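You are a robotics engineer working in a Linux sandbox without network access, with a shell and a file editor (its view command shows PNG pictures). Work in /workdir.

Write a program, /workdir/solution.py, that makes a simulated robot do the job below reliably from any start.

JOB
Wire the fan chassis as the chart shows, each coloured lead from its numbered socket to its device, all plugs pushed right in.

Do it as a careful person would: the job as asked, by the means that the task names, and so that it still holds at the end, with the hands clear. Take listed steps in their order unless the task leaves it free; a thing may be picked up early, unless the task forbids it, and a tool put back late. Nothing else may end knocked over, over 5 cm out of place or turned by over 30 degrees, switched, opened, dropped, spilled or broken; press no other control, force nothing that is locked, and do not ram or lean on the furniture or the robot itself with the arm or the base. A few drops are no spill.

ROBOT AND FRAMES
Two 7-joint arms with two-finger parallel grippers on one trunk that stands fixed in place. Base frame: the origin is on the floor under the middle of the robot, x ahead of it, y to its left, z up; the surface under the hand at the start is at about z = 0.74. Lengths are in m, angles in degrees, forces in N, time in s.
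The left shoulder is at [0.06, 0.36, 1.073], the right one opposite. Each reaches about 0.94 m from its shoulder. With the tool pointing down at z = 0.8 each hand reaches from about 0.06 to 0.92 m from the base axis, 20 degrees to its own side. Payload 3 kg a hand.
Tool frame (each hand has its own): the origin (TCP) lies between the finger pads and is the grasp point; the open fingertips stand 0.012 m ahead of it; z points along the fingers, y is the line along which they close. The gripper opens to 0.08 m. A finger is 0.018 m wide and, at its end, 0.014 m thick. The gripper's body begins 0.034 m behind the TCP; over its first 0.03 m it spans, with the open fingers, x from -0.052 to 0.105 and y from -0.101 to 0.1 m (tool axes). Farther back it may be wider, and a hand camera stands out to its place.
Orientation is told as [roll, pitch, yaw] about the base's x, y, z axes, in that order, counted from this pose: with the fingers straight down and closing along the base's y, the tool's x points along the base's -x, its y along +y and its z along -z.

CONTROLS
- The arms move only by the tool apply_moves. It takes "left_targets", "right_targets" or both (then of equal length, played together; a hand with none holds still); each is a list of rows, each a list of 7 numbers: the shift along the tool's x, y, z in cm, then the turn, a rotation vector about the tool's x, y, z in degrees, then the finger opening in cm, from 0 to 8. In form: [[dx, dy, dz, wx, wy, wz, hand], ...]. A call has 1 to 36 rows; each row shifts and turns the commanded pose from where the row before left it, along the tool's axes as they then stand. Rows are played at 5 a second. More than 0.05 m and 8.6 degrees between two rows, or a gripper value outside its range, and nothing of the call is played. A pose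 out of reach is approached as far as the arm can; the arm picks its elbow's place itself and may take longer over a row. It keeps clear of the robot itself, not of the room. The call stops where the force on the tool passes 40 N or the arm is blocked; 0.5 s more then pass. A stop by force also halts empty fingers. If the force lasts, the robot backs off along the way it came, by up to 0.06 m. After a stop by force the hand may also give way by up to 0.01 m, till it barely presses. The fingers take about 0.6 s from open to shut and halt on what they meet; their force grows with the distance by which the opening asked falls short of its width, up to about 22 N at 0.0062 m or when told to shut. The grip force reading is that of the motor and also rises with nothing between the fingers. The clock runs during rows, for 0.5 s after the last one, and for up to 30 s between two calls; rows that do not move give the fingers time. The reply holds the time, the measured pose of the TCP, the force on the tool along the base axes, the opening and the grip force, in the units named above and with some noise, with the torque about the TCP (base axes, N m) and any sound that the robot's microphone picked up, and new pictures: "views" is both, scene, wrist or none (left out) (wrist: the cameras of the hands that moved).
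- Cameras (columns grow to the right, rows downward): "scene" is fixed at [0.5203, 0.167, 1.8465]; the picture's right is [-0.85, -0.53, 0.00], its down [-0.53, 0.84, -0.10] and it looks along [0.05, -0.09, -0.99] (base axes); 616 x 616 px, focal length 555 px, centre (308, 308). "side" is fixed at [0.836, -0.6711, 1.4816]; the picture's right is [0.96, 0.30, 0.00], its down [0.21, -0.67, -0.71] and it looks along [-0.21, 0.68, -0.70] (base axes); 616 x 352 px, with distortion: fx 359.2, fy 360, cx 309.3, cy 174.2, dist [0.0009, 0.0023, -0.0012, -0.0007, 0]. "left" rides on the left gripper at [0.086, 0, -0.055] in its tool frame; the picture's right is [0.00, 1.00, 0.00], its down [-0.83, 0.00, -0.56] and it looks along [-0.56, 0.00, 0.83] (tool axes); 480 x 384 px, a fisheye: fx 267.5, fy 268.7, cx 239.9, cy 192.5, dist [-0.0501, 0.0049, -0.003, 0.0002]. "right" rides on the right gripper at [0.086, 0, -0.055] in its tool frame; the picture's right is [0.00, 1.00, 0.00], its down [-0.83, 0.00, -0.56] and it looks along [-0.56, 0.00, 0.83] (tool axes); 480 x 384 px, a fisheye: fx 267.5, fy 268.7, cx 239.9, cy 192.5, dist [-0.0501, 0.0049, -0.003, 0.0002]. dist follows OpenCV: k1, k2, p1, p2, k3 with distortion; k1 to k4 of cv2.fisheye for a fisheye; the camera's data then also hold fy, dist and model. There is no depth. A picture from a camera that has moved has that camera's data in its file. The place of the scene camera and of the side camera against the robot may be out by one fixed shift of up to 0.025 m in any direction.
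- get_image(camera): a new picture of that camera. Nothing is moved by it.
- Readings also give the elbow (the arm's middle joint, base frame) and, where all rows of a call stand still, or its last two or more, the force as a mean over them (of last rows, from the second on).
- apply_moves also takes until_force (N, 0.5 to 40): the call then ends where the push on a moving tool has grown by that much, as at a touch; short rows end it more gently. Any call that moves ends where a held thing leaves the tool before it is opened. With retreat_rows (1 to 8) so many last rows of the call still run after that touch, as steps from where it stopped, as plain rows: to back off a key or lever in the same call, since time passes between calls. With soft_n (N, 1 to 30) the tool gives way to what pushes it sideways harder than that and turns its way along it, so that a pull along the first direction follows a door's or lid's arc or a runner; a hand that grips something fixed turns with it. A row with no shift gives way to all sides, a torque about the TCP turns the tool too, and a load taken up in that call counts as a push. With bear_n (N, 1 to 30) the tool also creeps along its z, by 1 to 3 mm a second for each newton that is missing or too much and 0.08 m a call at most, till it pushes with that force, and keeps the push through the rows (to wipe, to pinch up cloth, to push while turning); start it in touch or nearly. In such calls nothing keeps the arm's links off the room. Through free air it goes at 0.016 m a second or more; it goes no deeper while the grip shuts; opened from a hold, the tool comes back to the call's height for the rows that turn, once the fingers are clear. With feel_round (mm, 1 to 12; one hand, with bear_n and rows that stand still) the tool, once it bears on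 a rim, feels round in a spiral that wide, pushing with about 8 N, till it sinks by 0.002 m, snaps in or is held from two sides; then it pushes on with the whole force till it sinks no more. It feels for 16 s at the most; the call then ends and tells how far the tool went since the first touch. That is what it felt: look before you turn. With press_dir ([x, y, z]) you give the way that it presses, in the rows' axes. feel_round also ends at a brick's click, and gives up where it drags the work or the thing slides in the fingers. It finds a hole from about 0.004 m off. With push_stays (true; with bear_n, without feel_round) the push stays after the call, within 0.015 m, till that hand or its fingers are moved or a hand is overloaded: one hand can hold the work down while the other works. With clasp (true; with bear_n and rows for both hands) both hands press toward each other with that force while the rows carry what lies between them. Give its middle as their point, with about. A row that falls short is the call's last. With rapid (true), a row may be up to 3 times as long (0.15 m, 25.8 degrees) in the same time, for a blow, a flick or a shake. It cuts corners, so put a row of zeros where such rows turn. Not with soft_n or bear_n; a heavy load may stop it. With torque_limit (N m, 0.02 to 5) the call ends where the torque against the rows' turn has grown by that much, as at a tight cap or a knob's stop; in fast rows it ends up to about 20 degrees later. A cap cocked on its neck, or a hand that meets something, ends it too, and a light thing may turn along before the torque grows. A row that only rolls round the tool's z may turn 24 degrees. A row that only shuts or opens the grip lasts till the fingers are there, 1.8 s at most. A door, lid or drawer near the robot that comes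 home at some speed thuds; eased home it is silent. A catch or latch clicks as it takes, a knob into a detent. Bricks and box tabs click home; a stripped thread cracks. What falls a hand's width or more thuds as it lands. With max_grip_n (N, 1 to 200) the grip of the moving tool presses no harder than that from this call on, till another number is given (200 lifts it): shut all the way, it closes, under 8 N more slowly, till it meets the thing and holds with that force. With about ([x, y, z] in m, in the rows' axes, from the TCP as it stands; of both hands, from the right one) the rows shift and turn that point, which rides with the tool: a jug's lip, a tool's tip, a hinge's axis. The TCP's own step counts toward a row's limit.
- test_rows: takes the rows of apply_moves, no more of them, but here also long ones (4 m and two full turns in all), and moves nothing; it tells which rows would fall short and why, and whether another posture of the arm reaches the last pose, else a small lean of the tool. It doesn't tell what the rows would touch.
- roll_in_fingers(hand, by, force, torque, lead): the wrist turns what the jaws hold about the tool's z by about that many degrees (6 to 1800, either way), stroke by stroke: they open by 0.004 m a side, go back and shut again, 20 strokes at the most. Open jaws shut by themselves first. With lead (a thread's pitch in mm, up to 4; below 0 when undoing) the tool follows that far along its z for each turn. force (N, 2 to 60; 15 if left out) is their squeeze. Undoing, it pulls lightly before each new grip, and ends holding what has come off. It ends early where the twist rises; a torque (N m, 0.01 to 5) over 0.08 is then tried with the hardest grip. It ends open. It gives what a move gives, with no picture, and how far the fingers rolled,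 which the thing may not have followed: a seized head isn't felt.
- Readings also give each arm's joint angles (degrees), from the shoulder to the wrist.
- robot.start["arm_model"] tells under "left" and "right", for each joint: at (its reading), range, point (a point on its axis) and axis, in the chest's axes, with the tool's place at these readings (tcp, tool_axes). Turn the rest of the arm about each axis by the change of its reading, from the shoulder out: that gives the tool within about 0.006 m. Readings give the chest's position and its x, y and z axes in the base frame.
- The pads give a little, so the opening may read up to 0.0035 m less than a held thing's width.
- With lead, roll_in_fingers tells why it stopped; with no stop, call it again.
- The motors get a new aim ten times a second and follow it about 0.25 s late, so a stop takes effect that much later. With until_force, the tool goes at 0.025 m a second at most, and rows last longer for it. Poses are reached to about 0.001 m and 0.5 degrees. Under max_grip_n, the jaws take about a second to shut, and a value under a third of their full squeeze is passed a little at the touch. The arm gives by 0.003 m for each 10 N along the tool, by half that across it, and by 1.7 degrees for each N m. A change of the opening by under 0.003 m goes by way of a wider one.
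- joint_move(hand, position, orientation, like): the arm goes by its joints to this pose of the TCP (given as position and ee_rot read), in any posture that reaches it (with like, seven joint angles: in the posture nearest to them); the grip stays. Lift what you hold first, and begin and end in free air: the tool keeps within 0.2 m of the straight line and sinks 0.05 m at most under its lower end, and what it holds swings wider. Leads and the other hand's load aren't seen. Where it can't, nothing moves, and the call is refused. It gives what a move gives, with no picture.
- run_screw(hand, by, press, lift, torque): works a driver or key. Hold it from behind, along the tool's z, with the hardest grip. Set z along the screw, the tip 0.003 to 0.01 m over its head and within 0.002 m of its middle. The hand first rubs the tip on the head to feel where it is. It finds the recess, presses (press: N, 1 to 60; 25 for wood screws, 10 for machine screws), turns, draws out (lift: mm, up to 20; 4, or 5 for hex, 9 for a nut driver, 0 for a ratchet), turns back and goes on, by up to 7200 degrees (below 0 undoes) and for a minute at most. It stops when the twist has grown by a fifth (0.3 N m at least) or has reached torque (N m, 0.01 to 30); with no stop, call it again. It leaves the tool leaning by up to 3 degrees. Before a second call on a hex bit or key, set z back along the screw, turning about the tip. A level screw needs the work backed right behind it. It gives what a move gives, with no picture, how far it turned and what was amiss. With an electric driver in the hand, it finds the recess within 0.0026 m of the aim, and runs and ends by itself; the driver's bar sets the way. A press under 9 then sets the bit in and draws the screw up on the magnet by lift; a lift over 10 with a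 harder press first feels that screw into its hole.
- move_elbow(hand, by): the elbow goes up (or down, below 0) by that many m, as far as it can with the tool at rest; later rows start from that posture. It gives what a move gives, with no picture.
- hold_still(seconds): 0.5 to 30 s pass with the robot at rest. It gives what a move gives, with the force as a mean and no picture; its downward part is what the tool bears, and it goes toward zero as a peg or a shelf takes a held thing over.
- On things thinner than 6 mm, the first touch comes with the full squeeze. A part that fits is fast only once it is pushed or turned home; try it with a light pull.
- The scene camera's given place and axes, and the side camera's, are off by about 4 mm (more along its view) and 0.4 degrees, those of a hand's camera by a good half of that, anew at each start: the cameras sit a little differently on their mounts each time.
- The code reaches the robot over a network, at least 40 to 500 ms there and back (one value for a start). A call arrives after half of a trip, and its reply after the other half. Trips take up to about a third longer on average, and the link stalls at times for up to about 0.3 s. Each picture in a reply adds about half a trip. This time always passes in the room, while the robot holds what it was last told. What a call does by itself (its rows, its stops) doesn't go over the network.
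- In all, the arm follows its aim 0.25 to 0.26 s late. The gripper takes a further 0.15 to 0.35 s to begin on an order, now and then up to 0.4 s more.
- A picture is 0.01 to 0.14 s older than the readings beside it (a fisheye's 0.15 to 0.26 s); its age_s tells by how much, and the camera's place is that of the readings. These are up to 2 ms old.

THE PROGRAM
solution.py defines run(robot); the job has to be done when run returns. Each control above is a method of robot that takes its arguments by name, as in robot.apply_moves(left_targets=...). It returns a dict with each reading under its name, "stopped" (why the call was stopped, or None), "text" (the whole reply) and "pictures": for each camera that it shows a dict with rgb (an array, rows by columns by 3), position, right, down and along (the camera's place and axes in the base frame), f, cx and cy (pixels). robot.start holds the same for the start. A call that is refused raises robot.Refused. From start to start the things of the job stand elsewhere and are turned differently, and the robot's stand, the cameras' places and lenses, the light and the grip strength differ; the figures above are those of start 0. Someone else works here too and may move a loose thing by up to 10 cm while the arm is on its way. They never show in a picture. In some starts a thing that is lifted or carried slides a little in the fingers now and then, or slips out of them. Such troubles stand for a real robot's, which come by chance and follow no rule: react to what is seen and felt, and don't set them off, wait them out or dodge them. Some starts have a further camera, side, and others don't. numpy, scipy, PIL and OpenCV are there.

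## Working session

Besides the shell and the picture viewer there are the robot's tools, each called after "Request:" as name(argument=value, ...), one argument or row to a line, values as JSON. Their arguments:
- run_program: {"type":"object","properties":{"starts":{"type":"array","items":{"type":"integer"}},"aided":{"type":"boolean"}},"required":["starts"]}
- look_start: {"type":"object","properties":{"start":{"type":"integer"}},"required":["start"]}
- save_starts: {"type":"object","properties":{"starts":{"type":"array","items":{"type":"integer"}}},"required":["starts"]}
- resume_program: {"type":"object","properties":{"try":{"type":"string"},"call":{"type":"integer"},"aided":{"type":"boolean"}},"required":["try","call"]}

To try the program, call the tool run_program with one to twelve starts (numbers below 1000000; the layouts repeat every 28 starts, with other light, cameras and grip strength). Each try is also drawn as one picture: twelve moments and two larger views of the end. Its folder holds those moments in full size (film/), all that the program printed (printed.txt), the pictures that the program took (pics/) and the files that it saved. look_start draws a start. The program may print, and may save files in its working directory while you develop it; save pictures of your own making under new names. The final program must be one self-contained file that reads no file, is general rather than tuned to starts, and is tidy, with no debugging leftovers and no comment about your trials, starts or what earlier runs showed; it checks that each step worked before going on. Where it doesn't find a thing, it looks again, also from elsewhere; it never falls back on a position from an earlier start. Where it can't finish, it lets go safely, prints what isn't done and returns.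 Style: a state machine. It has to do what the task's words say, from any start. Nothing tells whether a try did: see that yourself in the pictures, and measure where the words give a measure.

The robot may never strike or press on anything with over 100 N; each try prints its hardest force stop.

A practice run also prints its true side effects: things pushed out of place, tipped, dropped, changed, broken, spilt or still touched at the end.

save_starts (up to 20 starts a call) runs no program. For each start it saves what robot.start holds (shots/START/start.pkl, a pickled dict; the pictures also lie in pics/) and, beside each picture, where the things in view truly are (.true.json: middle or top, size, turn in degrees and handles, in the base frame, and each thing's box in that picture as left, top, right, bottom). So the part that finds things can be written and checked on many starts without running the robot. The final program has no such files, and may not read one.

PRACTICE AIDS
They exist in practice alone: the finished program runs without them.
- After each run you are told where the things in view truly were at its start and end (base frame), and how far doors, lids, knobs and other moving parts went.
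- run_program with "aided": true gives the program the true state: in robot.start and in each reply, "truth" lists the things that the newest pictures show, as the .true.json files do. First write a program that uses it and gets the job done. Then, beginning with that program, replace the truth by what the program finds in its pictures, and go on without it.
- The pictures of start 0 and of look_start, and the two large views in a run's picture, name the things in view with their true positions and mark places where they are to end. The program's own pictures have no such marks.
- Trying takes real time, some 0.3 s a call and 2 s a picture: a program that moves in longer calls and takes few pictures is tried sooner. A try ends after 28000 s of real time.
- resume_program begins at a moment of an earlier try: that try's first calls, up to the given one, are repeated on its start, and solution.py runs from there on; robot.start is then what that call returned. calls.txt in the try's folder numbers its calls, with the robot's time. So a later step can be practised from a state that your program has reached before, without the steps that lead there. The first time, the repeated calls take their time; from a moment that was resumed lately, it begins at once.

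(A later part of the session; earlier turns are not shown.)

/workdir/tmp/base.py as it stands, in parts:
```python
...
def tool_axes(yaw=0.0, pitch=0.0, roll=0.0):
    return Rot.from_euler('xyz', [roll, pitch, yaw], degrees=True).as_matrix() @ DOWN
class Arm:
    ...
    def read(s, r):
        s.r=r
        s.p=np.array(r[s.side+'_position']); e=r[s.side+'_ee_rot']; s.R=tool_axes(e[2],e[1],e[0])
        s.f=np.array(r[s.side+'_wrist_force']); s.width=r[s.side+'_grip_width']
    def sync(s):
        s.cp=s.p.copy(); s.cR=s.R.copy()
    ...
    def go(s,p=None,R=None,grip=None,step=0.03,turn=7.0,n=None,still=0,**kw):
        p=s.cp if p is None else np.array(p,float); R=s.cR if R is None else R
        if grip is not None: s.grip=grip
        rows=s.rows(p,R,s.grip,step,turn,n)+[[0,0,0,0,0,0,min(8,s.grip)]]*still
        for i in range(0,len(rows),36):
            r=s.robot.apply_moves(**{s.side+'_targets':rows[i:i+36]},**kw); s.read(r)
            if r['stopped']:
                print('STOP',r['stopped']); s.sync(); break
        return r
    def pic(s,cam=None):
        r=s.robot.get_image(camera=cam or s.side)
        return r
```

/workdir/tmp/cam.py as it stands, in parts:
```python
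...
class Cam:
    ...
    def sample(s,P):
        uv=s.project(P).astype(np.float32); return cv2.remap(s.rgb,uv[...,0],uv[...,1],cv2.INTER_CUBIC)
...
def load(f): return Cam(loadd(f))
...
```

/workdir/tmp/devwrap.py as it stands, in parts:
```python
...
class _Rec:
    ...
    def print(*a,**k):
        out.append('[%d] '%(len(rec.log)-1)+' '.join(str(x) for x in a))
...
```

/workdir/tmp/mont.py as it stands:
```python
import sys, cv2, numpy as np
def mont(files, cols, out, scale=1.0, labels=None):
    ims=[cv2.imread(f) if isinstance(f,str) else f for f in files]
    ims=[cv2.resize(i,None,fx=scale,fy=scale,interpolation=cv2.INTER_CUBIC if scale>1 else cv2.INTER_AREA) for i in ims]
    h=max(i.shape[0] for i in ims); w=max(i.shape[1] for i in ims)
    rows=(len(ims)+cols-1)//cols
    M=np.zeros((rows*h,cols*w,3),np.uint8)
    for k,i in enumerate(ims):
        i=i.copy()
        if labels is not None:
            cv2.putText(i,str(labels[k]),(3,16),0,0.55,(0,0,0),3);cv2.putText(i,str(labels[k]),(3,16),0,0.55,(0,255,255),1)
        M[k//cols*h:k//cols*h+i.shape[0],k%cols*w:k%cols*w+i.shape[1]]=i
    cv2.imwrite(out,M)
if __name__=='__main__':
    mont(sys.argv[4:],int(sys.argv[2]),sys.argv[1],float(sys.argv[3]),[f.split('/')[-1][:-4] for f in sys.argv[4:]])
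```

```bash
cd /workdir; cat > tmp/t3.py <<'E'
from cam import *; from recio import *; from base import *
np.set_printoptions(precision=4,suppress=True,linewidth=200)
for i in range(8):
    r=pickle.load(open(f'shots/{i}/start.pkl','rb'))
    for s in ('left','right'):
        c=Cam(r['pictures'][s]); p=np.array(r[s+'_position']); R=tool_axes(*r[s+'_ee_rot'][::-1])
        print(i,s,R.T@(c.p-p),(c.R@R)[[0,2]].ravel(),c.f,c.c,np.array(r['arm_model'][s]['tcp'])+r['chest position']-p)
log=rec('runs/004_start0',False)
for i,(n,k,r) in enumerate(log):
    if n=='get_image' and 'right' in r['pictures']:
        q=log[i-1][2]; c=r['pictures']['right']; p=np.array(q['right_position']); R=tool_axes(*q['right_ee_rot'][::-1]); print(i,R.T@(c['position']-p),c['along']@R,c['age_s'])
E
python3 tmp/t3.py
```

```text
0 left [ 0.0862 -0.0003 -0.055 ] [ 0.001   1.      0.0004 -0.5623  0.0002  0.8269] [267.5 268.7] [239.9 192.5] [ 0.0001 -0.0001  0.0001]
0 right [ 0.0857 -0.0001 -0.0537] [ 0.0007  1.      0.0004 -0.5625  0.0001  0.8268] [267.5 268.7] [239.9 192.5] [ 0.0002  0.0001 -0.    ]
1 left [ 0.0854 -0.0004 -0.055 ] [-0.0009  1.     -0.0002 -0.5614 -0.0003  0.8275] [267.5 268.7] [239.9 192.5] [0.     0.0003 0.    ]
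1 right [ 0.0855  0.0001 -0.0537] [-0.0009  1.      0.0001 -0.5616 -0.0006  0.8274] [267.5 268.7] [239.9 192.5] [ 0.0002  0.0003 -0.0001]
2 left [ 0.0861 -0.0002 -0.0547] [-0.0004  1.     -0.0003 -0.5623  0.      0.8269] [267.5 268.7] [239.9 192.5] [-0.0001  0.0001  0.    ]
2 right [ 0.0859 -0.0002 -0.0538] [-0.0004  1.     -0.0005 -0.5628  0.0001  0.8266] [267.5 268.7] [239.9 192.5] [-0.0001  0.0001  0.0002]
3 left [ 0.0852  0.     -0.0548] [-0.0016  1.      0.0002 -0.5631 -0.0011  0.8264] [267.5 268.7] [239.9 192.5] [-0.0001  0.0001  0.0003]
3 right [ 0.0855  0.0001 -0.054 ] [-0.0019  1.      0.0001 -0.5632 -0.0012  0.8263] [267.5 268.7] [239.9 192.5] [0.0002 0.0004 0.0002]
4 left [ 0.0859  0.0006 -0.055 ] [ 0.0012  1.      0.0009 -0.5641 -0.0001  0.8257] [267.5 268.7] [239.9 192.5] [-0.0002 -0.0001  0.    ]
4 right [ 0.0857  0.0002 -0.0541] [ 0.0009  1.      0.0009 -0.5638 -0.0003  0.8259] [267.5 268.7] [239.9 192.5] [0.     0.     0.0002]
5 left [ 0.0862  0.0003 -0.0548] [ 0.0004  1.     -0.0012 -0.5625  0.0012  0.8268] [267.5 268.7] [239.9 192.5] [-0.0002  0.0003 -0.0001]
5 right [ 0.0859 -0.0001 -0.0536] [ 0.0005  1.     -0.0012 -0.563   0.0013  0.8265] [267.5 268.7] [239.9 192.5] [-0.0002  0.0003 -0.0001]
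6 left [ 0.0858  0.0004 -0.0547] [ 0.0003  1.     -0.0008 -0.5611  0.0008  0.8278] [267.5 268.7] [239.9 192.5] [ 0.      0.0003 -0.0002]
6 right [ 0.0857  0.0002 -0.0541] [ 0.0001  1.     -0.0011 -0.5615  0.0009  0.8275] [267.5 268.7] [239.9 192.5] [0.     0.0002 0.0002]
7 left [ 0.0858 -0.0003 -0.055 ] [-0.001   1.     -0.0006 -0.5626 -0.      0.8268] [267.5 268.7] [239.9 192.5] [0.     0.     0.0001]
7 right [ 0.0859 -0.0003 -0.0537] [-0.0012  1.     -0.0006 -0.5626 -0.0001  0.8268] [267.5 268.7] [239.9 192.5] [-0.0002 -0.0002 -0.0001]
3 [ 0.0863 -0.     -0.0537] [-0.5618 -0.0002  0.8273] 0.161
5 [ 0.0859  0.     -0.0536] [-0.5621 -0.0003  0.8271] 0.173
7 [ 0.086   0.     -0.0532] [-0.5622  0.0012  0.827 ] 0.184
9 [ 0.0855  0.0001 -0.0531] [-0.5625 -0.0018  0.8268] 0.173
11 [ 0.0858 -0.0002 -0.0539] [-0.5619  0.0007  0.8271] 0.156
13 [ 0.0863  0.0005 -0.0536] [-0.5636  0.0015  0.8261] 0.179
15 [ 0.0861  0.0002 -0.0537] [-0.5619 -0.0006  0.8272] 0.185
17 [ 0.0863  0.0002 -0.0534] [-0.5626  0.0006  0.8267] 0.179
19 [ 0.0861  0.0001 -0.0537] [-0.562   0.0006  0.8272] 0.178
21 [ 0.0862  0.     -0.0535] [-0.5617  0.0009  0.8272] 0.18
25 [ 0.0857  0.0003 -0.0529] [-0.5617  0.0008  0.8273] 0.171
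27 [ 0.086   0.0001 -0.0533] [-0.5628 -0.0002  0.8266] 0.153
30 [ 0.0862 -0.0001 -0.0534] [-0.5634  0.0013  0.8263] 0.182
32 [ 0.0861 -0.0001 -0.0538] [-0.562   0.0012  0.8271] 0.167
34 [ 0.0858 -0.0003 -0.0539] [-0.562   0.0012  0.8271] 0.169
37 [ 0.0859  0.0004 -0.0535] [-0.5632  0.0006  0.8263] 0.164
41 [ 0.0861  0.0002 -0.0534] [-0.5634  0.002   0.8262] 0.153
```

View /workdir/tmp/m.png

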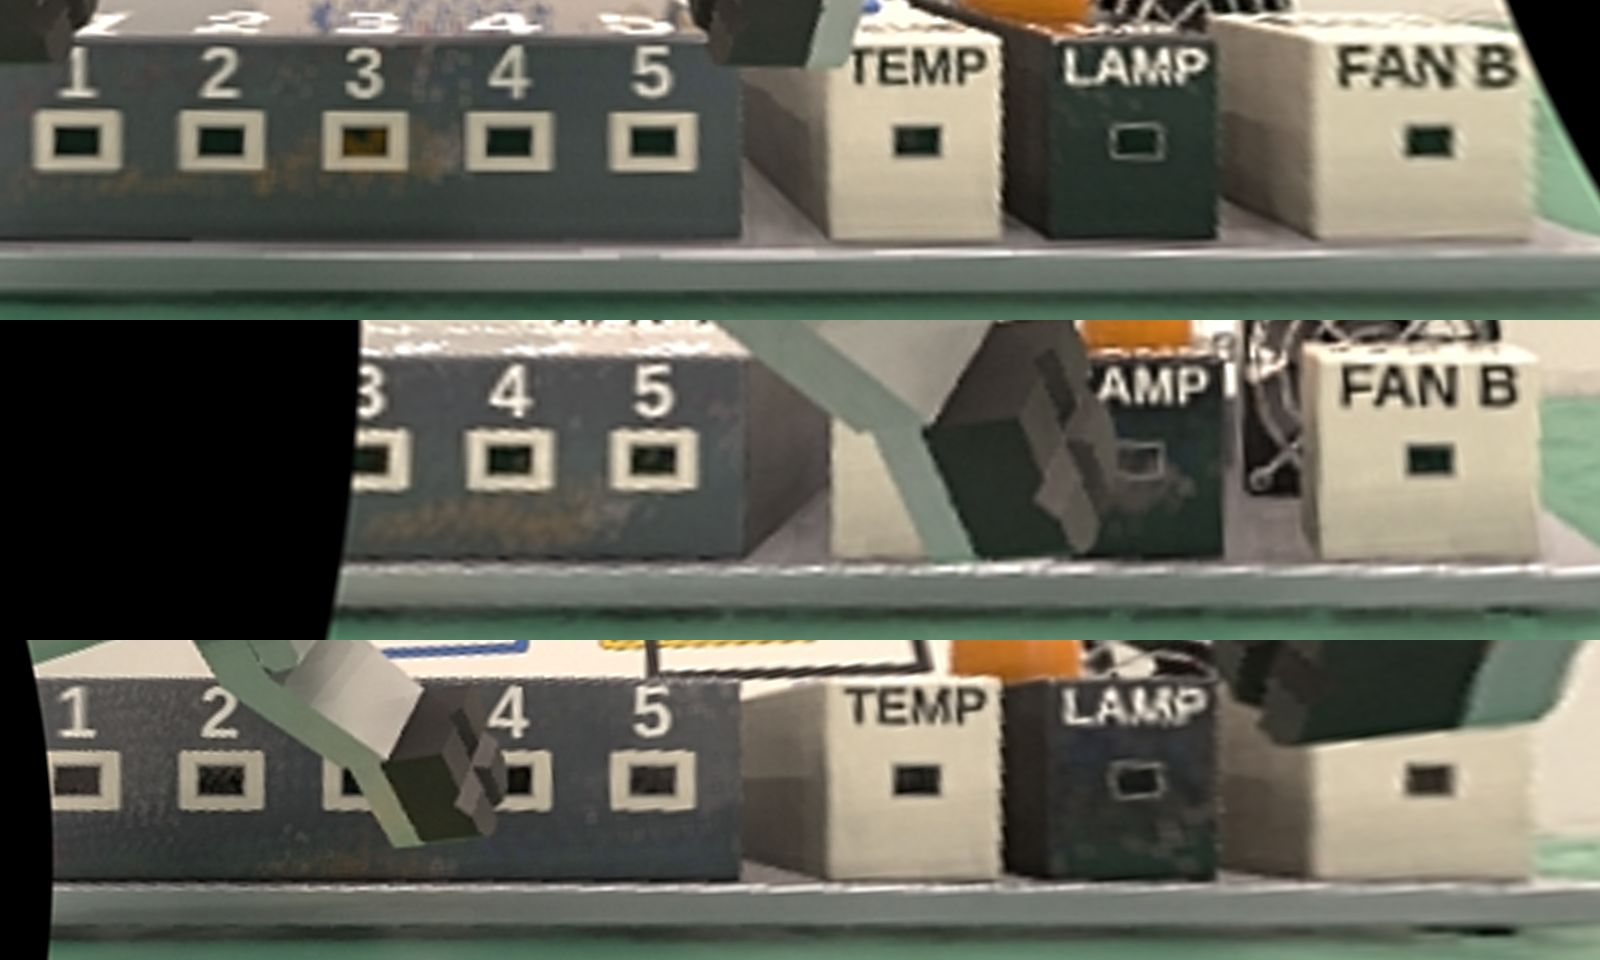

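```bash
cd /workdir; cat > tmp/t4.py <<'E'
from cam import *; from base import *
import copy
np.set_printoptions(precision=4,suppress=True,linewidth=200)
x=np.load('tmp/cal0.npy')
def cor(c,x):
    d=copy.copy(c); d.p=c.p+c.R.T@x[4:7]; d.R=Rot.from_rotvec(x[7:10]).as_matrix()@c.R; return d
c=cor(load('runs/003_start0/pics/016_right.png'),x)
ims=[]
for z in (0.752,0.7495,0.746):
    a=np.radians(179+90); u=np.array([np.cos(a),np.sin(a),0]); v=np.array([-u[1],u[0],0])
    xx,yy=np.meshgrid(np.arange(-.035,.03,1/15000),np.arange(.012,-.012,-1/15000))
    im=c.sample(np.array([.670,.115,z])+xx[...,None]*u+yy[...,None]*v).copy()
    for k in range(0,im.shape[1],75): cv2.line(im,(k,0),(k,999),(255,0,0),1)
    for k in range(30,im.shape[0],75): cv2.line(im,(0,k),(1999,k),(255,0,0),1)
    ims.append(im)
cv2.imwrite('tmp/m.png',np.vstack(ims)[...,::-1])
E
python3 tmp/t4.py
python3 - <<'E'
s=open('/workdir/tmp/base.py').read()
s=s.replace("        if grip is not None: s.grip=grip\n","        if grip is not None: s.grip=grip\n        s.sync()\n")
s=s.replace("            if r['stopped']:","            if 'out of reach' in r['text']: print('REACH',r['text'].split('out of reach')[1][:160])\n            if r['stopped']:")
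open('/workdir/tmp/base.py','w').write(s)
E
cat > tmp/e3.py <<'E'
def brief(A,r):
    known=('clock','position','ee_rot','wrist_force','ft_torque','grip_width','grasp_force','joint angles','elbow','chest','allow')
    print(r['clock'],A.p,r[A.side+'_ee_rot'],A.f,r[A.side+'_ft_torque'],A.width,r[A.side+'_grasp_force'],[l for l in r['text'].split('\n') if not any(k in l.split(':')[0] for k in known)])
def tr(r,c='yellow'): print([(t['centre'],t['yaw'],t['tilt'],t['foot_top_z']) for t in r['truth'] if c+' plug' in t['name'] or 'chassis' in t['name']])
def run(robot):
    A=Arm(robot,'left'); B=Arm(robot,'right')
    yaw=9.69; o=np.array([0.7556,0.1285,0.779]); 
    u=np.array([np.cos(np.radians(yaw)),np.sin(np.radians(yaw)),0]); v=np.array([-u[1],u[0],0]); Z=np.array([0,0,1.])
    B.go([0.62,-0.22,0.90],tool_axes(75,-25))
    pl=np.array([0.670,0.115,0.746]); ay=179+90-360
    a=np.array([np.cos(np.radians(ay)),np.sin(np.radians(ay)),0]); pl-=0.003*a
    R=tool_axes(ay,-12)
    A.go(pl+[0,0,0.1],R)
    A.go(pl+[0,0,0.03],R,grip=3.0,still=2); A.pic()
    r=A.go(pl+[0,0,0.0],R,until_force=3,step=0.003); brief(A,r)
    r=A.go([*pl[:2],A.p[2]+0.001],R,still=1); brief(A,r); h=A.p[2]-0.746
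    r=A.go(grip=0,still=1); brief(A,r); tr(A.pic())
    r=A.go(A.cp+[0,0,0.04],still=1); brief(A,r); tr(A.pic()); B.pic()
    S=o-0.036*v+h*Z; R=tool_axes(yaw,-12)
    r=A.go(S-0.06*u,R,step=0.015,still=1); brief(A,r); tr(A.pic()); r=A.pic('scene'); B.pic()
    r=A.go(S-0.028*u,R,step=0.015,still=1); brief(A,r); tr(A.pic())
    for d in (0.024,0.022,0.020,0.018,0.016,0.014,0.012,0.010):
        r=A.go(S-d*u,R,step=0.001,still=2,until_force=15); brief(A,r); print('depth',(A.p-S)@np.array([u,v,Z]).T)
    tr(A.pic())
    r=A.go(A.p,grip=2.3,still=3); brief(A,r); tr(A.pic())
    r=A.go(A.p+0.05*Z,still=1); tr(A.pic())
    r=A.go([0.45,0.5,1.05]); tr(A.pic('scene')); B.pic()
E
cat tmp/base.py tmp/e3.py tmp/devwrap.py > solution.py
```

```text
(no output)
```

View /workdir/tmp/m.png

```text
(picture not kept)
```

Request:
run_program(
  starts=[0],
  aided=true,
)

```text
start 0: the program ran to its end; ended at 49 s after 33 calls; force stops 0; side effects: none; picture: runs/005_start0/film.png
truly, at the start (base frame, m): red lead middle [0.56, 0.247, 0.743]; red plug middle [0.577, 0.404, 0.746], turned 2.0 degrees; red plug middle [0.534, 0.089, 0.746], turned 175.0 degrees; blue lead middle [0.592, -0.08, 0.743]; blue plug middle [0.597, 0.08, 0.746], turned -2.0 degrees; blue plug middle [0.586, -0.241, 0.746], turned 178.0 degrees; white lead middle [0.623, -0.228, 0.743]; white plug middle [0.664, -0.072, 0.746], turned -14.0 degrees; white plug middle [0.583, -0.384, 0.746], turned 165.0 degrees; yellow lead middle [0.672, 0.276, 0.743]; yellow plug middle [0.675, 0.437, 0.746], turned -1.0 degrees; yellow plug middle [0.67, 0.115, 0.746], turned 179.0 degrees; black lead middle [0.557, 0.328, 0.744]; black plug middle [0.535, 0.487, 0.746], turned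 0.0 degrees; black plug middle [0.586, 0.169, 0.746], turned -175.0 degrees; fan chassis middle [0.811, 0.137, 0.787], turned -80.0 degrees
truly, at the end (base frame, m): red lead middle [0.56, 0.247, 0.743]; red plug middle [0.577, 0.404, 0.746], turned 2.0 degrees; red plug middle [0.534, 0.089, 0.746], turned 175.0 degrees; blue lead middle [0.592, -0.08, 0.743]; blue plug middle [0.597, 0.08, 0.746], turned -2.0 degrees; blue plug middle [0.586, -0.241, 0.746], turned 178.0 degrees; white lead middle [0.623, -0.228, 0.743]; white plug middle [0.664, -0.072, 0.746], turned -14.0 degrees; white plug middle [0.583, -0.384, 0.746], turned 165.0 degrees; yellow lead middle [0.672, 0.276, 0.743]; yellow plug middle [0.675, 0.437, 0.746], turned -1.0 degrees; yellow plug middle [0.67, 0.115, 0.746], turned 179.0 degrees; black lead middle [0.557, 0.328, 0.744]; black plug middle [0.535, 0.487, 0.746], turned 0.0 degrees; black plug middle [0.586, 0.169, 0.746], turned -175.0 degrees; fan chassis middle [0.811, 0.137, 0.787], turned -80.0 degrees
[30] [([0.675, 0.437, 0.746], -1.0, 90, [0.74, 0.752]), ([0.67, 0.115, 0.746], 179.0, 90, [0.74, 0.752]), ([0.811, 0.137, 0.787], -80.0, 0, [0.74, 0.834])]
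[32] [([0.675, 0.437, 0.746], -1.0, 90, [0.74, 0.752]), ([0.67, 0.115, 0.746], 179.0, 90, [0.74, 0.752]), ([0.811, 0.137, 0.787], -80.0, 0, [0.74, 0.834])]
```

```bash
cd /workdir; d=$(ls -d runs/* | tail -1); cat $d/log.txt; python3 tmp/mont.py tmp/m2.png 4 0.9 $(ls $d/pics/*.png | grep -v 000_ | grep -v scene) $(ls $d/pics/*scene.png | grep -v 000_)
```

```text
[5] STOP stopped in row 3 (left hand): the force on the tool changed by as much as was asked; the commanded pose now lies on the row's line, as far along as the tool got
[5] 10.4 [0.6686 0.1177 0.7749] [0.0, -11.8, -90.9] [-0.1  0.3  0.3] [0.02, 0.01, 0.01] 0.0296 0.1 ["stopped in row 3 (left hand): the force on the tool changed by as much as was asked; the commanded pose now lies on the row's line, as far along as the tool got"]
[6] 11.7 [0.6701 0.1173 0.7761] [-0.2, -11.8, -90.8] [-0.4 -0.5 -0.6] [0.04, -0.03, 0.02] 0.0296 0.2 []
[7] 13.4 [0.6703 0.1169 0.7758] [0.1, -12.2, -91.3] [ 0.  -0.1 -0.1] [-0.02, 0.01, -0.02] 0.0001 16.6 []
[8] [([0.675, 0.437, 0.746], -1.0, 90, [0.74, 0.752]), ([0.67, 0.115, 0.746], 179.0, 90, [0.74, 0.752]), ([0.811, 0.137, 0.787], -80.0, 0, [0.74, 0.834])]
[9] 15.3 [0.6708 0.1187 0.8144] [0.0, -12.2, -90.8] [ 0.1  0.2 -0.5] [0.0, -0.04, 0.03] 0.0001 17.1 []
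[10] [([0.675, 0.437, 0.746], -1.0, 90, [0.74, 0.752]), ([0.67, 0.115, 0.746], 179.0, 90, [0.74, 0.752]), ([0.811, 0.137, 0.787], -80.0, 0, [0.74, 0.834])]
[12] 20.4 [0.7019 0.0822 0.8108] [-0.3, -11.8, 9.4] [ 0.6 -0.5 -0.1] [-0.01, 0.01, -0.05] 0.0001 16.9 []
[13] [([0.675, 0.437, 0.746], -1.0, 90, [0.74, 0.752]), ([0.67, 0.115, 0.746], 179.0, 90, [0.74, 0.752]), ([0.811, 0.137, 0.787], -80.0, 0, [0.74, 0.834])]
[16] 23.5 [0.7333 0.0883 0.809 ] [0.3, -12.1, 9.5] [-0.3 -0.1  0.5] [0.01, -0.01, 0.0] 0.0001 17.1 []
[17] [([0.675, 0.437, 0.746], -1.0, 90, [0.74, 0.752]), ([0.67, 0.115, 0.746], 179.0, 90, [0.74, 0.752]), ([0.811, 0.137, 0.787], -80.0, 0, [0.74, 0.834])]
[18] 26.3 [0.7388 0.0908 0.8086] [0.2, -12.2, 10.0] [0.2 0.2 0.1] [-0.01, 0.01, 0.01] 0.0001 17.2 ['left_mean force: [-0.17, 0.33, 0.19]', 'right_mean force: [-0.6, -0.03, -0.22]']
[18] depth [-0.0229  0.0017 -0.0005]
[19] 27.9 [0.7395 0.0891 0.8087] [0.1, -11.9, 9.6] [0.1 0.5 0.5] [-0.05, 0.0, 0.0] 0.0001 17.7 ['left_mean force: [-0.05, 0.08, 0.03]', 'right_mean force: [-0.1, -0.25, 0.1]']
[19] depth [-0.0225 -0.0001 -0.0004]
[20] 29.7 [0.7417 0.0895 0.81  ] [-0.3, -12.1, 9.7] [ 0.8 -0.3  0.6] [0.0, -0.01, 0.01] 0.0001 17.6 ['left_mean force: [-0.07, 0.31, 0.08]', 'right_mean force: [-0.14, 0.21, 0.17]']
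[20] depth [-0.0203 -0.0001  0.0009]
[21] 31.5 [0.7435 0.09   0.8092] [0.0, -11.9, 9.9] [ 0.3 -0.7 -0.3] [-0.02, 0.0, -0.01] 0.0001 16.9 ['left_mean force: [0.12, 0.31, -0.31]', 'right_mean force: [-0.35, -0.17, -0.35]']
[21] depth [-0.0184  0.0001  0.0001]
[22] 33.4 [0.7466 0.0906 0.8089] [0.0, -11.9, 9.4] [-0.9 -0.1 -0.3] [0.02, 0.0, 0.01] 0.0001 17.4 ['left_mean force: [-0.13, -0.17, 0.17]', 'right_mean force: [0.1, -0.13, 0.16]']
[22] depth [-0.0153  0.0002 -0.0002]
[23] 35.0 [0.7486 0.0903 0.8083] [0.0, -11.9, 9.9] [-0.1  0.  -0.5] [0.01, -0.03, 0.01] 0.0001 17.3 ['left_mean force: [-0.12, 0.01, 0.08]', 'right_mean force: [0.03, -0.26, -0.18]']
[23] depth [-0.0133 -0.0005 -0.0008]
[24] 36.6 [0.7499 0.0899 0.8094] [0.0, -11.9, 9.9] [-0.2  0.2 -0.3] [-0.04, 0.0, 0.04] 0.0001 16.8 ['left_mean force: [0.02, -0.36, -0.07]', 'right_mean force: [0.21, 0.04, -0.04]']
[24] depth [-0.0121 -0.0011  0.0003]
[25] 38.5 [0.7508 0.0907 0.8091] [0.0, -11.8, 9.4] [-3.1 -1.4 -0.6] [0.02, 0.01, -0.02] 0.0001 17.3 ['left_mean force: [-2.0, -0.67, 0.09]', 'right_mean force: [-0.09, 0.01, -0.27]']
[25] depth [-0.0111 -0.0005  0.    ]
[26] [([0.675, 0.437, 0.746], -1.0, 90, [0.74, 0.752]), ([0.67, 0.115, 0.746], 179.0, 90, [0.74, 0.752]), ([0.811, 0.137, 0.787], -80.0, 0, [0.74, 0.834])]
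[27] 40.6 [0.751  0.0908 0.8099] [0.3, -12.1, 9.7] [-2.8 -0.8 -0.4] [0.01, 0.03, -0.03] 0.0231 0.1 ['left_mean force: [-2.92, -0.76, -0.17]', 'right_mean force: [0.0, 0.13, 0.12]']
[28] [([0.675, 0.437, 0.746], -1.0, 90, [0.74, 0.752]), ([0.67, 0.115, 0.746], 179.0, 90, [0.74, 0.752]), ([0.811, 0.137, 0.787], -80.0, 0, [0.74, 0.834])]
[30] [([0.675, 0.437, 0.746], -1.0, 90, [0.74, 0.752]), ([0.67, 0.115, 0.746], 179.0, 90, [0.74, 0.752]), ([0.811, 0.137, 0.787], -80.0, 0, [0.74, 0.834])]
[32] [([0.675, 0.437, 0.746], -1.0, 90, [0.74, 0.752]), ([0.67, 0.115, 0.746], 179.0, 90, [0.74, 0.752]), ([0.811, 0.137, 0.787], -80.0, 0, [0.74, 0.834])]
```

```bash
cd /workdir; python3 - <<'E'
s=open('/workdir/tmp/base.py').read()
s=s.replace("        if grip is not None: s.grip=grip\n        s.sync()\n","        if grip is not None: s.grip=grip\n")
s=s.replace("[:160])\n","[:160]); s.sync()\n")
open('/workdir/tmp/base.py','w').write(s)
s=open('/workdir/tmp/e3.py').read()
s=s.replace("print(r['clock'],A.p,r[A.side+'_ee_rot'],","print(r['clock'],np.round((A.p-A.cp)*1000,1),np.round(np.degrees(Rot.from_matrix(A.R@A.cR.T).as_rotvec()),1),").replace("'allow')","'allow','right_mean')").replace(" or 'chassis' in t['name']","")
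s=s.replace("""    r=A.go(pl+[0,0,0.0],R,until_force=3,step=0.003); brief(A,r)
    r=A.go([*pl[:2],A.p[2]+0.001],R,still=1); brief(A,r); h=A.p[2]-0.746
""","""    for i in range(3): brief(A,A.go(still=1))
    r=robot.hold_still(seconds=2); A.read(r); brief(A,r)
    for z in (0.012,0.010,0.009,0.008,0.007,0.006,0.008):
        r=A.go(pl+[0,0,z],R,step=0.005,still=3); print(z); brief(A,r)
    h=A.p[2]-0.746
""")
open('/workdir/tmp/e3.py','w').write(s)
E
cat tmp/base.py tmp/e3.py tmp/devwrap.py > solution.py
```

```text
(no output)
```

Request:
run_program(
  starts=[0],
  aided=true,
)

```text
start 0: the program ran to its end; ended at 64 s after 42 calls; force stops 1, the hardest at 40 N; side effects: none; picture: runs/006_start0/film.png
truly, at the start (base frame, m): red lead middle [0.56, 0.247, 0.743]; red plug middle [0.577, 0.404, 0.746], turned 2.0 degrees; red plug middle [0.534, 0.089, 0.746], turned 175.0 degrees; blue lead middle [0.592, -0.08, 0.743]; blue plug middle [0.597, 0.08, 0.746], turned -2.0 degrees; blue plug middle [0.586, -0.241, 0.746], turned 178.0 degrees; white lead middle [0.623, -0.228, 0.743]; white plug middle [0.664, -0.072, 0.746], turned -14.0 degrees; white plug middle [0.583, -0.384, 0.746], turned 165.0 degrees; yellow lead middle [0.672, 0.276, 0.743]; yellow plug middle [0.675, 0.437, 0.746], turned -1.0 degrees; yellow plug middle [0.67, 0.115, 0.746], turned 179.0 degrees; black lead middle [0.557, 0.328, 0.744]; black plug middle [0.535, 0.487, 0.746], turned 0.0 degrees; black plug middle [0.586, 0.169, 0.746], turned -175.0 degrees; fan chassis middle [0.811, 0.137, 0.787], turned -80.0 degrees
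truly, at the end (base frame, m): red lead middle [0.56, 0.247, 0.743]; red plug middle [0.577, 0.404, 0.746], turned 2.0 degrees; red plug middle [0.534, 0.089, 0.746], turned 175.0 degrees; blue lead middle [0.592, -0.08, 0.743]; blue plug middle [0.597, 0.08, 0.746], turned -2.0 degrees; blue plug middle [0.586, -0.241, 0.746], turned 178.0 degrees; white lead middle [0.623, -0.228, 0.743]; white plug middle [0.664, -0.072, 0.746], turned -14.0 degrees; white plug middle [0.583, -0.384, 0.746], turned 165.0 degrees; yellow lead middle [0.672, 0.276, 0.743]; yellow plug middle [0.675, 0.437, 0.746], turned -1.0 degrees; yellow plug middle [0.67, 0.115, 0.746], turned 179.0 degrees; black lead middle [0.557, 0.328, 0.744]; black plug middle [0.535, 0.487, 0.746], turned 0.0 degrees; black plug middle [0.586, 0.169, 0.746], turned -175.0 degrees; fan chassis middle [0.811, 0.136, 0.787], turned -80.0 degrees
[39] [([0.675, 0.437, 0.746], -1.0, 90, [0.74, 0.752]), ([0.67, 0.115, 0.746], 179.0, 90, [0.74, 0.752])]
[41] [([0.675, 0.437, 0.746], -1.0, 90, [0.74, 0.752]), ([0.67, 0.115, 0.746], 179.0, 90, [0.74, 0.752])]
```

```bash
cd /workdir; d=$(ls -d runs/* | tail -1); cat $d/log.txt; python3 tmp/mont.py tmp/m2.png 4 0.9 $(ls $d/pics/*.png | grep -v 000_ | grep -v scene)
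```

```text
[5] 10.2 [-0.9  2.   0.7] [-0.  -0.1  0.1] [-0.6 -0.3 -0.9] [-0.01, -0.02, -0.01] 0.0296 0.0 ['left_mean force: [0.12, 0.15, 0.15]']
[6] 11.5 [-0.9  2.   0.7] [-0.  -0.1  0.1] [0.1 0.8 0.1] [0.01, 0.02, -0.01] 0.0296 0.1 ['left_mean force: [-0.34, -0.05, -0.04]']
[7] 12.7 [-0.9  2.   0.7] [-0.  -0.1  0.1] [-0.3  0.7  0.1] [-0.01, 0.0, 0.0] 0.0296 0.0 ['left_mean force: [0.19, -0.13, 0.14]']
[8] 15.6 [-0.9  2.   0.7] [-0.  -0.1  0.1] [ 0.4  0.3 -0.4] [0.0, -0.01, 0.02] 0.0296 0.1 ['left_mean force: [0.01, -0.15, 0.13]']
[9] STOP stopped in row 2 (left hand): the force on the tool passed its limit at 40 N (the readings are from after the stop); the commanded pose is now the measured one
[9] 0.012
[9] 16.8 [0. 0. 0.] [0. 0. 0.] [-0.9  0.6 -0.6] [-0.01, -0.02, 0.04] 0.0296 0.0 ['stops so far: 1, the hardest at 40 N', 'stopped in row 2 (left hand): the force on the tool passed its limit at 40 N (the readings are from after the stop); the commanded pose is now the measured one']
[10] 0.01
[10] 19.0 [ 2.6  1.5 12.8] [ 0.2 -4.2  0.8] [-7.3  3.7 20.4] [0.31, -1.91, 0.39] 0.0296 0.1 ['left_mean force: [-7.38, 3.41, 20.84]', 'stops so far: 1, the hardest at 40 N']
[11] 0.009
[11] 20.6 [ 2.8  1.4 13.2] [ 0.2 -4.6  0.9] [-9.9  3.7 22.3] [0.32, -2.21, 0.43] 0.0296 0.0 ['left_mean force: [-10.07, 3.92, 22.7]', 'stops so far: 1, the hardest at 40 N']
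[12] 0.008
[12] 22.2 [ 2.8  1.4 14.3] [ 0.3 -4.6  0.9] [-7.6  2.8 23. ] [0.38, -2.15, 0.44] 0.0296 0.0 ['left_mean force: [-7.43, 3.08, 22.88]', 'stops so far: 1, the hardest at 40 N']
[13] 0.007
[13] 23.9 [ 3.   1.4 14.9] [ 0.3 -4.8  0.9] [-8.2  2.1 24.5] [0.42, -2.32, 0.45] 0.0296 0.1 ['left_mean force: [-8.63, 3.62, 24.03]', 'stops so far: 1, the hardest at 40 N']
[14] 0.006
[14] 25.5 [ 3.   1.4 15.9] [ 0.3 -4.9  0.9] [-10.7   3.9  25.3] [0.41, -2.41, 0.48] 0.0296 0.0 ['left_mean force: [-8.24, 3.51, 24.35]', 'stops so far: 1, the hardest at 40 N']
[15] 0.008
[15] 27.1 [ 2.9  1.4 14.1] [ 0.3 -4.7  0.9] [-7.5  3.  24. ] [0.36, -2.22, 0.45] 0.0296 0.1 ['left_mean force: [-8.4, 3.59, 23.42]', 'stops so far: 1, the hardest at 40 N']
[16] 28.7 [ 3.   1.4 14. ] [ 0.1 -4.8  0.8] [-9.9  5.1 23.8] [0.31, -2.24, 0.53] 0.0001 17.8 ['left_mean force: [-9.26, 4.7, 23.13]', 'stops so far: 1, the hardest at 40 N']
[17] [([0.675, 0.437, 0.746], -1.0, 90, [0.74, 0.752]), ([0.67, 0.115, 0.746], 179.0, 90, [0.74, 0.752])]
[18] 30.6 [ 1.1  1.1 -1.1] [-0.1  0.   0.1] [-0.1 -0.3 -0.4] [-0.02, 0.02, 0.02] 0.0001 17.3 ['stops so far: 1, the hardest at 40 N']
[19] [([0.675, 0.437, 0.746], -1.0, 90, [0.74, 0.752]), ([0.67, 0.115, 0.746], 179.0, 90, [0.74, 0.752])]
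[21] 35.6 [0.5 1.1 0.5] [-0.3 -0.2  0.2] [0.1 0.  0.8] [0.0, -0.03, -0.02] 0.0001 17.1 ['stops so far: 1, the hardest at 40 N']
[22] [([0.675, 0.437, 0.746], -1.0, 90, [0.74, 0.752]), ([0.67, 0.115, 0.746], 179.0, 90, [0.74, 0.752])]
[25] 38.7 [ 0.1 -0.5 -0.5] [-0.2 -0.1  0.2] [-0.8  0.4 -0.2] [0.02, 0.0, 0.0] 0.0001 17.0 ['stops so far: 1, the hardest at 40 N']
[26] [([0.675, 0.437, 0.746], -1.0, 90, [0.74, 0.752]), ([0.67, 0.115, 0.746], 179.0, 90, [0.74, 0.752])]
[27] 41.4 [1.1 0.9 0.1] [-0.3 -0.2  0.1] [ 0.  -0.8 -0.7] [-0.01, 0.0, -0.03] 0.0001 17.1 ['left_mean force: [0.19, 0.33, -0.13]', 'stops so far: 1, the hardest at 40 N']
[27] depth [-0.0228  0.0007  0.0001]
[28] 43.0 [0.5 0.4 1.1] [-0.3 -0.2  0.1] [-0.3 -0.3  0.4] [0.0, 0.01, 0.01] 0.0001 17.8 ['left_mean force: [-0.01, -0.18, 0.1]', 'stops so far: 1, the hardest at 40 N']
[28] depth [-0.0214  0.0003  0.0011]
[29] 44.9 [ 0.5 -0.2  0.3] [-0.3 -0.2  0.1] [-1.1  0.8  0.5] [-0.02, 0.0, -0.01] 0.0001 17.3 ['left_mean force: [-0.01, -0.01, 0.09]', 'stops so far: 1, the hardest at 40 N']
[29] depth [-0.0196 -0.0003  0.0003]
[30] 46.5 [0.4 0.7 0.4] [-0.3 -0.2  0.1] [-0.2  0.4  0.5] [-0.01, 0.0, 0.03] 0.0001 17.4 ['left_mean force: [-0.12, 0.19, 0.08]', 'stops so far: 1, the hardest at 40 N']
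[30] depth [-0.0175  0.0006  0.0004]
[31] 48.3 [ 0.2 -0.1  0.6] [-0.3 -0.2  0.1] [-0.5  0.   0.6] [0.02, -0.02, 0.0] 0.0001 17.2 ['left_mean force: [0.03, -0.12, -0.18]', 'stops so far: 1, the hardest at 40 N']
[31] depth [-0.0158 -0.0002  0.0006]
[32] 50.1 [ 0.7 -0.2 -0.1] [-0.3 -0.2  0.1] [-0.6  0.2  0.7] [0.03, -0.01, -0.01] 0.0001 17.2 ['left_mean force: [0.09, 0.04, 0.1]', 'stops so far: 1, the hardest at 40 N']
[32] depth [-0.0133 -0.0003 -0.0001]
[33] 51.7 [ 1.   0.  -0.7] [-0.3 -0.1  0.1] [-1.7  0.4 -0.7] [0.01, 0.07, 0.02] 0.0001 17.3 ['left_mean force: [-0.86, -0.39, -0.12]', 'stops so far: 1, the hardest at 40 N']
[33] depth [-0.011  -0.0002 -0.0007]
[34] 53.6 [-0.6 -1.3 -0.4] [-0.2 -0.   0.1] [-4.7 -0.3  0.6] [-0.02, 0.04, -0.01] 0.0001 17.0 ['left_mean force: [-4.03, -0.68, -0.03]', 'stops so far: 1, the hardest at 40 N']
[34] depth [-0.0108 -0.0012 -0.0004]
[35] [([0.675, 0.437, 0.746], -1.0, 90, [0.74, 0.752]), ([0.67, 0.115, 0.746], 179.0, 90, [0.74, 0.752])]
[36] 55.7 [-0.1 -0.5 -0.3] [-0.2  0.1 -0. ] [-2.7 -0.6 -0.1] [-0.01, 0.06, -0.04] 0.023 0.2 ['left_mean force: [-4.28, -0.6, -0.11]', 'stops so far: 1, the hardest at 40 N']
[37] [([0.675, 0.437, 0.746], -1.0, 90, [0.74, 0.752]), ([0.67, 0.115, 0.746], 179.0, 90, [0.74, 0.752])]
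[39] [([0.675, 0.437, 0.746], -1.0, 90, [0.74, 0.752]), ([0.67, 0.115, 0.746], 179.0, 90, [0.74, 0.752])]
[41] [([0.675, 0.437, 0.746], -1.0, 90, [0.74, 0.752]), ([0.67, 0.115, 0.746], 179.0, 90, [0.74, 0.752])]
```

View /workdir/tmp/m2.png

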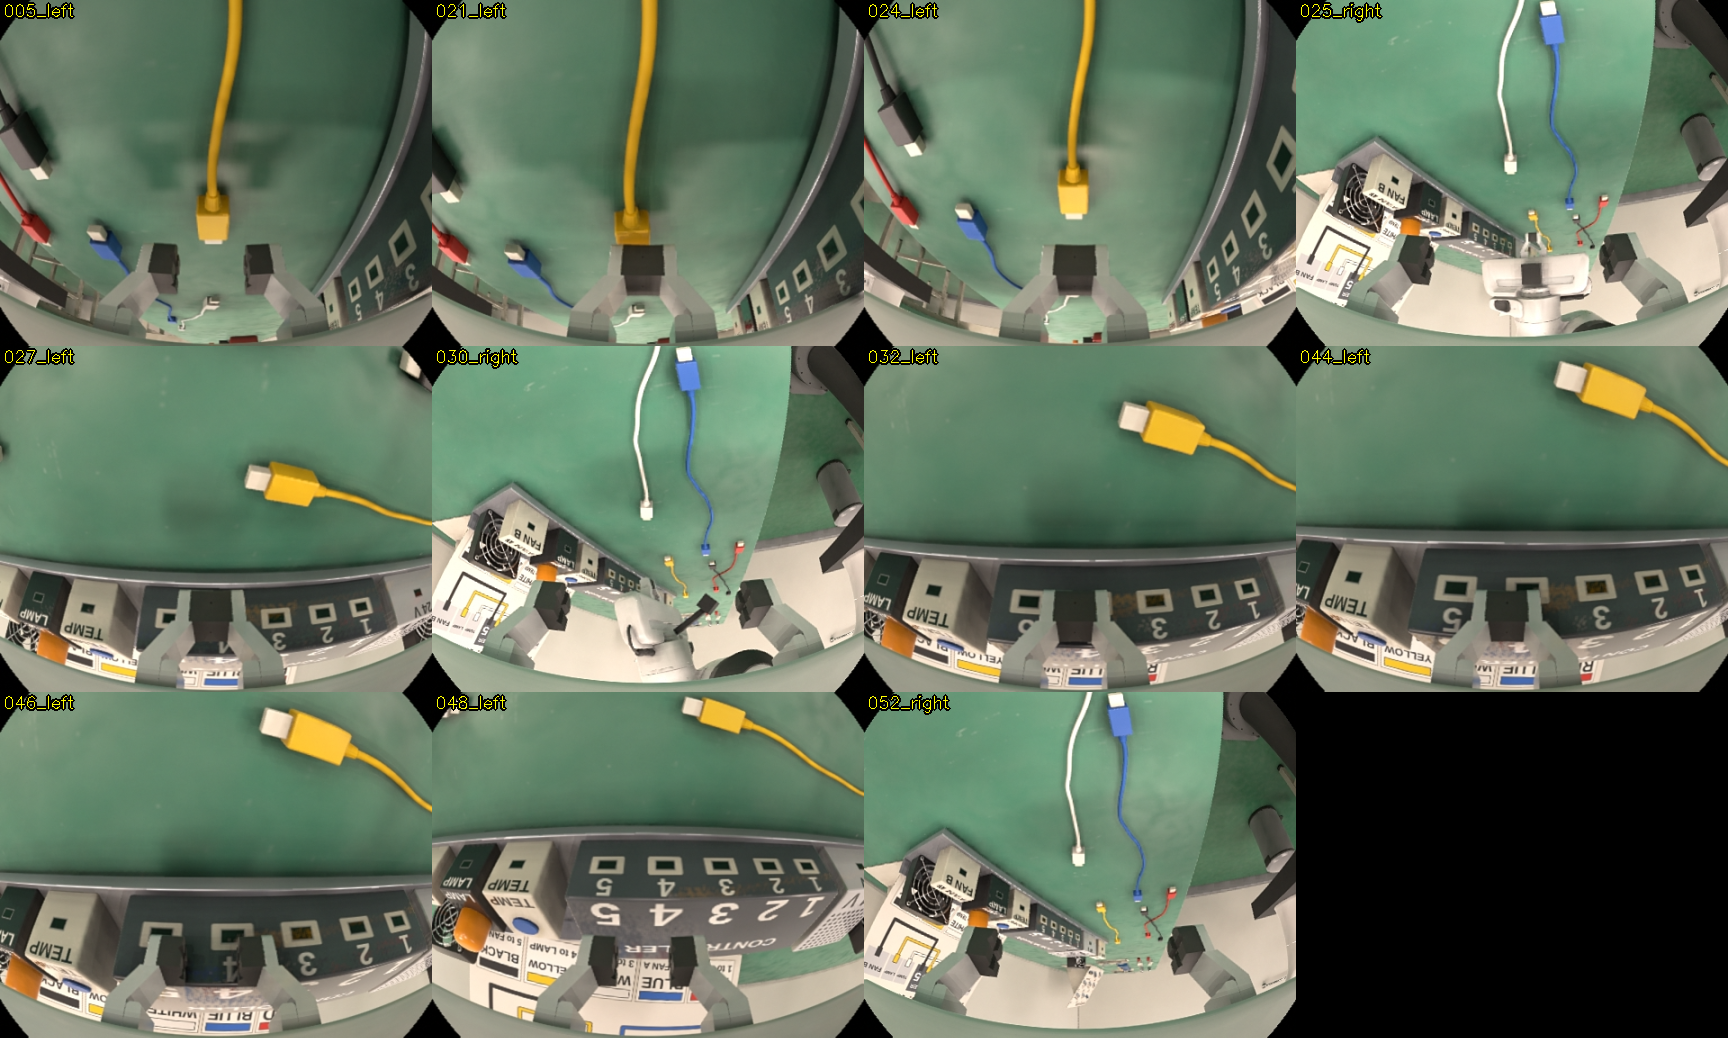

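```bash
cd /workdir; cat > tmp/util.py <<'E'
def brief(A,r):
    known=('clock','position','ee_rot','wrist_force','ft_torque','grip_width','grasp_force','joint angles','elbow','chest','allow','mean force','stops so far','stopped in')
    print(np.round((A.p-A.cp)*1000,1),np.round(np.degrees(Rot.from_matrix(A.R@A.cR.T).as_rotvec()),1),r.get(A.side+'_mean force',A.f),A.width,r[A.side+'_grasp_force'],*[l for l in r['text'].split('\n') if not any(k in l.split(':')[0] for k in known)])
def tr(r,c='white'): print([(t['centre'],t['yaw'],t['tilt'],round(t['foot_top_z'][1]-t['foot_top_z'][0],3)) for t in r['truth'] if c+' plug' in t['name']])
yaw=9.69; o=np.array([0.7556,0.1285,0.779]); 
u=np.array([np.cos(np.radians(yaw)),np.sin(np.radians(yaw)),0]); v=np.array([-u[1],u[0],0]); Z=np.array([0,0,1.])
def hd(a): return np.array([np.cos(np.radians(a)),np.sin(np.radians(a)),0])
E
cat > tmp/e3.py <<'E'
def run(robot):
    B=Arm(robot,'left'); A=Arm(robot,'right')
    B.go([0.70,0.30,0.86],tool_axes(-85,-25))
    pl=np.array([0.664,-0.072,0.746]); ay=76
    pl-=0.004*hd(ay)
    R=tool_axes(ay,-12)
    A.go(pl+[0,0,0.1],R)
    A.go(pl+[0,0,0.03],R,grip=3.0,still=2); A.pic()
    for z in (0.010,0.008,0.007,0.006,0.005,0.008):
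        r=A.go(pl+[0,0,z],R,step=0.005,still=3); brief(A,r)
    h=A.p[2]-0.746
    r=A.go(grip=0,still=1); brief(A,r); tr(A.pic())
    r=A.go(A.cp+[0,0,0.04],still=1); brief(A,r); tr(A.pic()); B.pic()
    S=o+h*Z; R=tool_axes(yaw,-12)
    r=A.go(S-0.06*u,R,step=0.015,still=1); brief(A,r); tr(A.pic()); r=A.pic('scene'); B.pic()
    r=A.go(S-0.028*u,R,step=0.015,still=1); brief(A,r); tr(A.pic())
    for d in (0.024,0.022,0.020,0.018,0.016,0.014,0.012,0.010):
        r=A.go(S-d*u,R,step=0.001,still=2,until_force=15); brief(A,r); print('depth',(A.p-S)@np.array([u,v,Z]).T)
    tr(A.pic())
    r=A.go(A.p,grip=2.3,still=3); brief(A,r); tr(A.pic())
    r=A.go(A.p+0.05*Z,still=1); tr(A.pic())
    r=A.go([0.45,-0.5,1.05]); tr(A.pic('scene')); B.pic()
E
cat tmp/base.py tmp/util.py tmp/e3.py tmp/devwrap.py > solution.py
```

```text
(no output)
```

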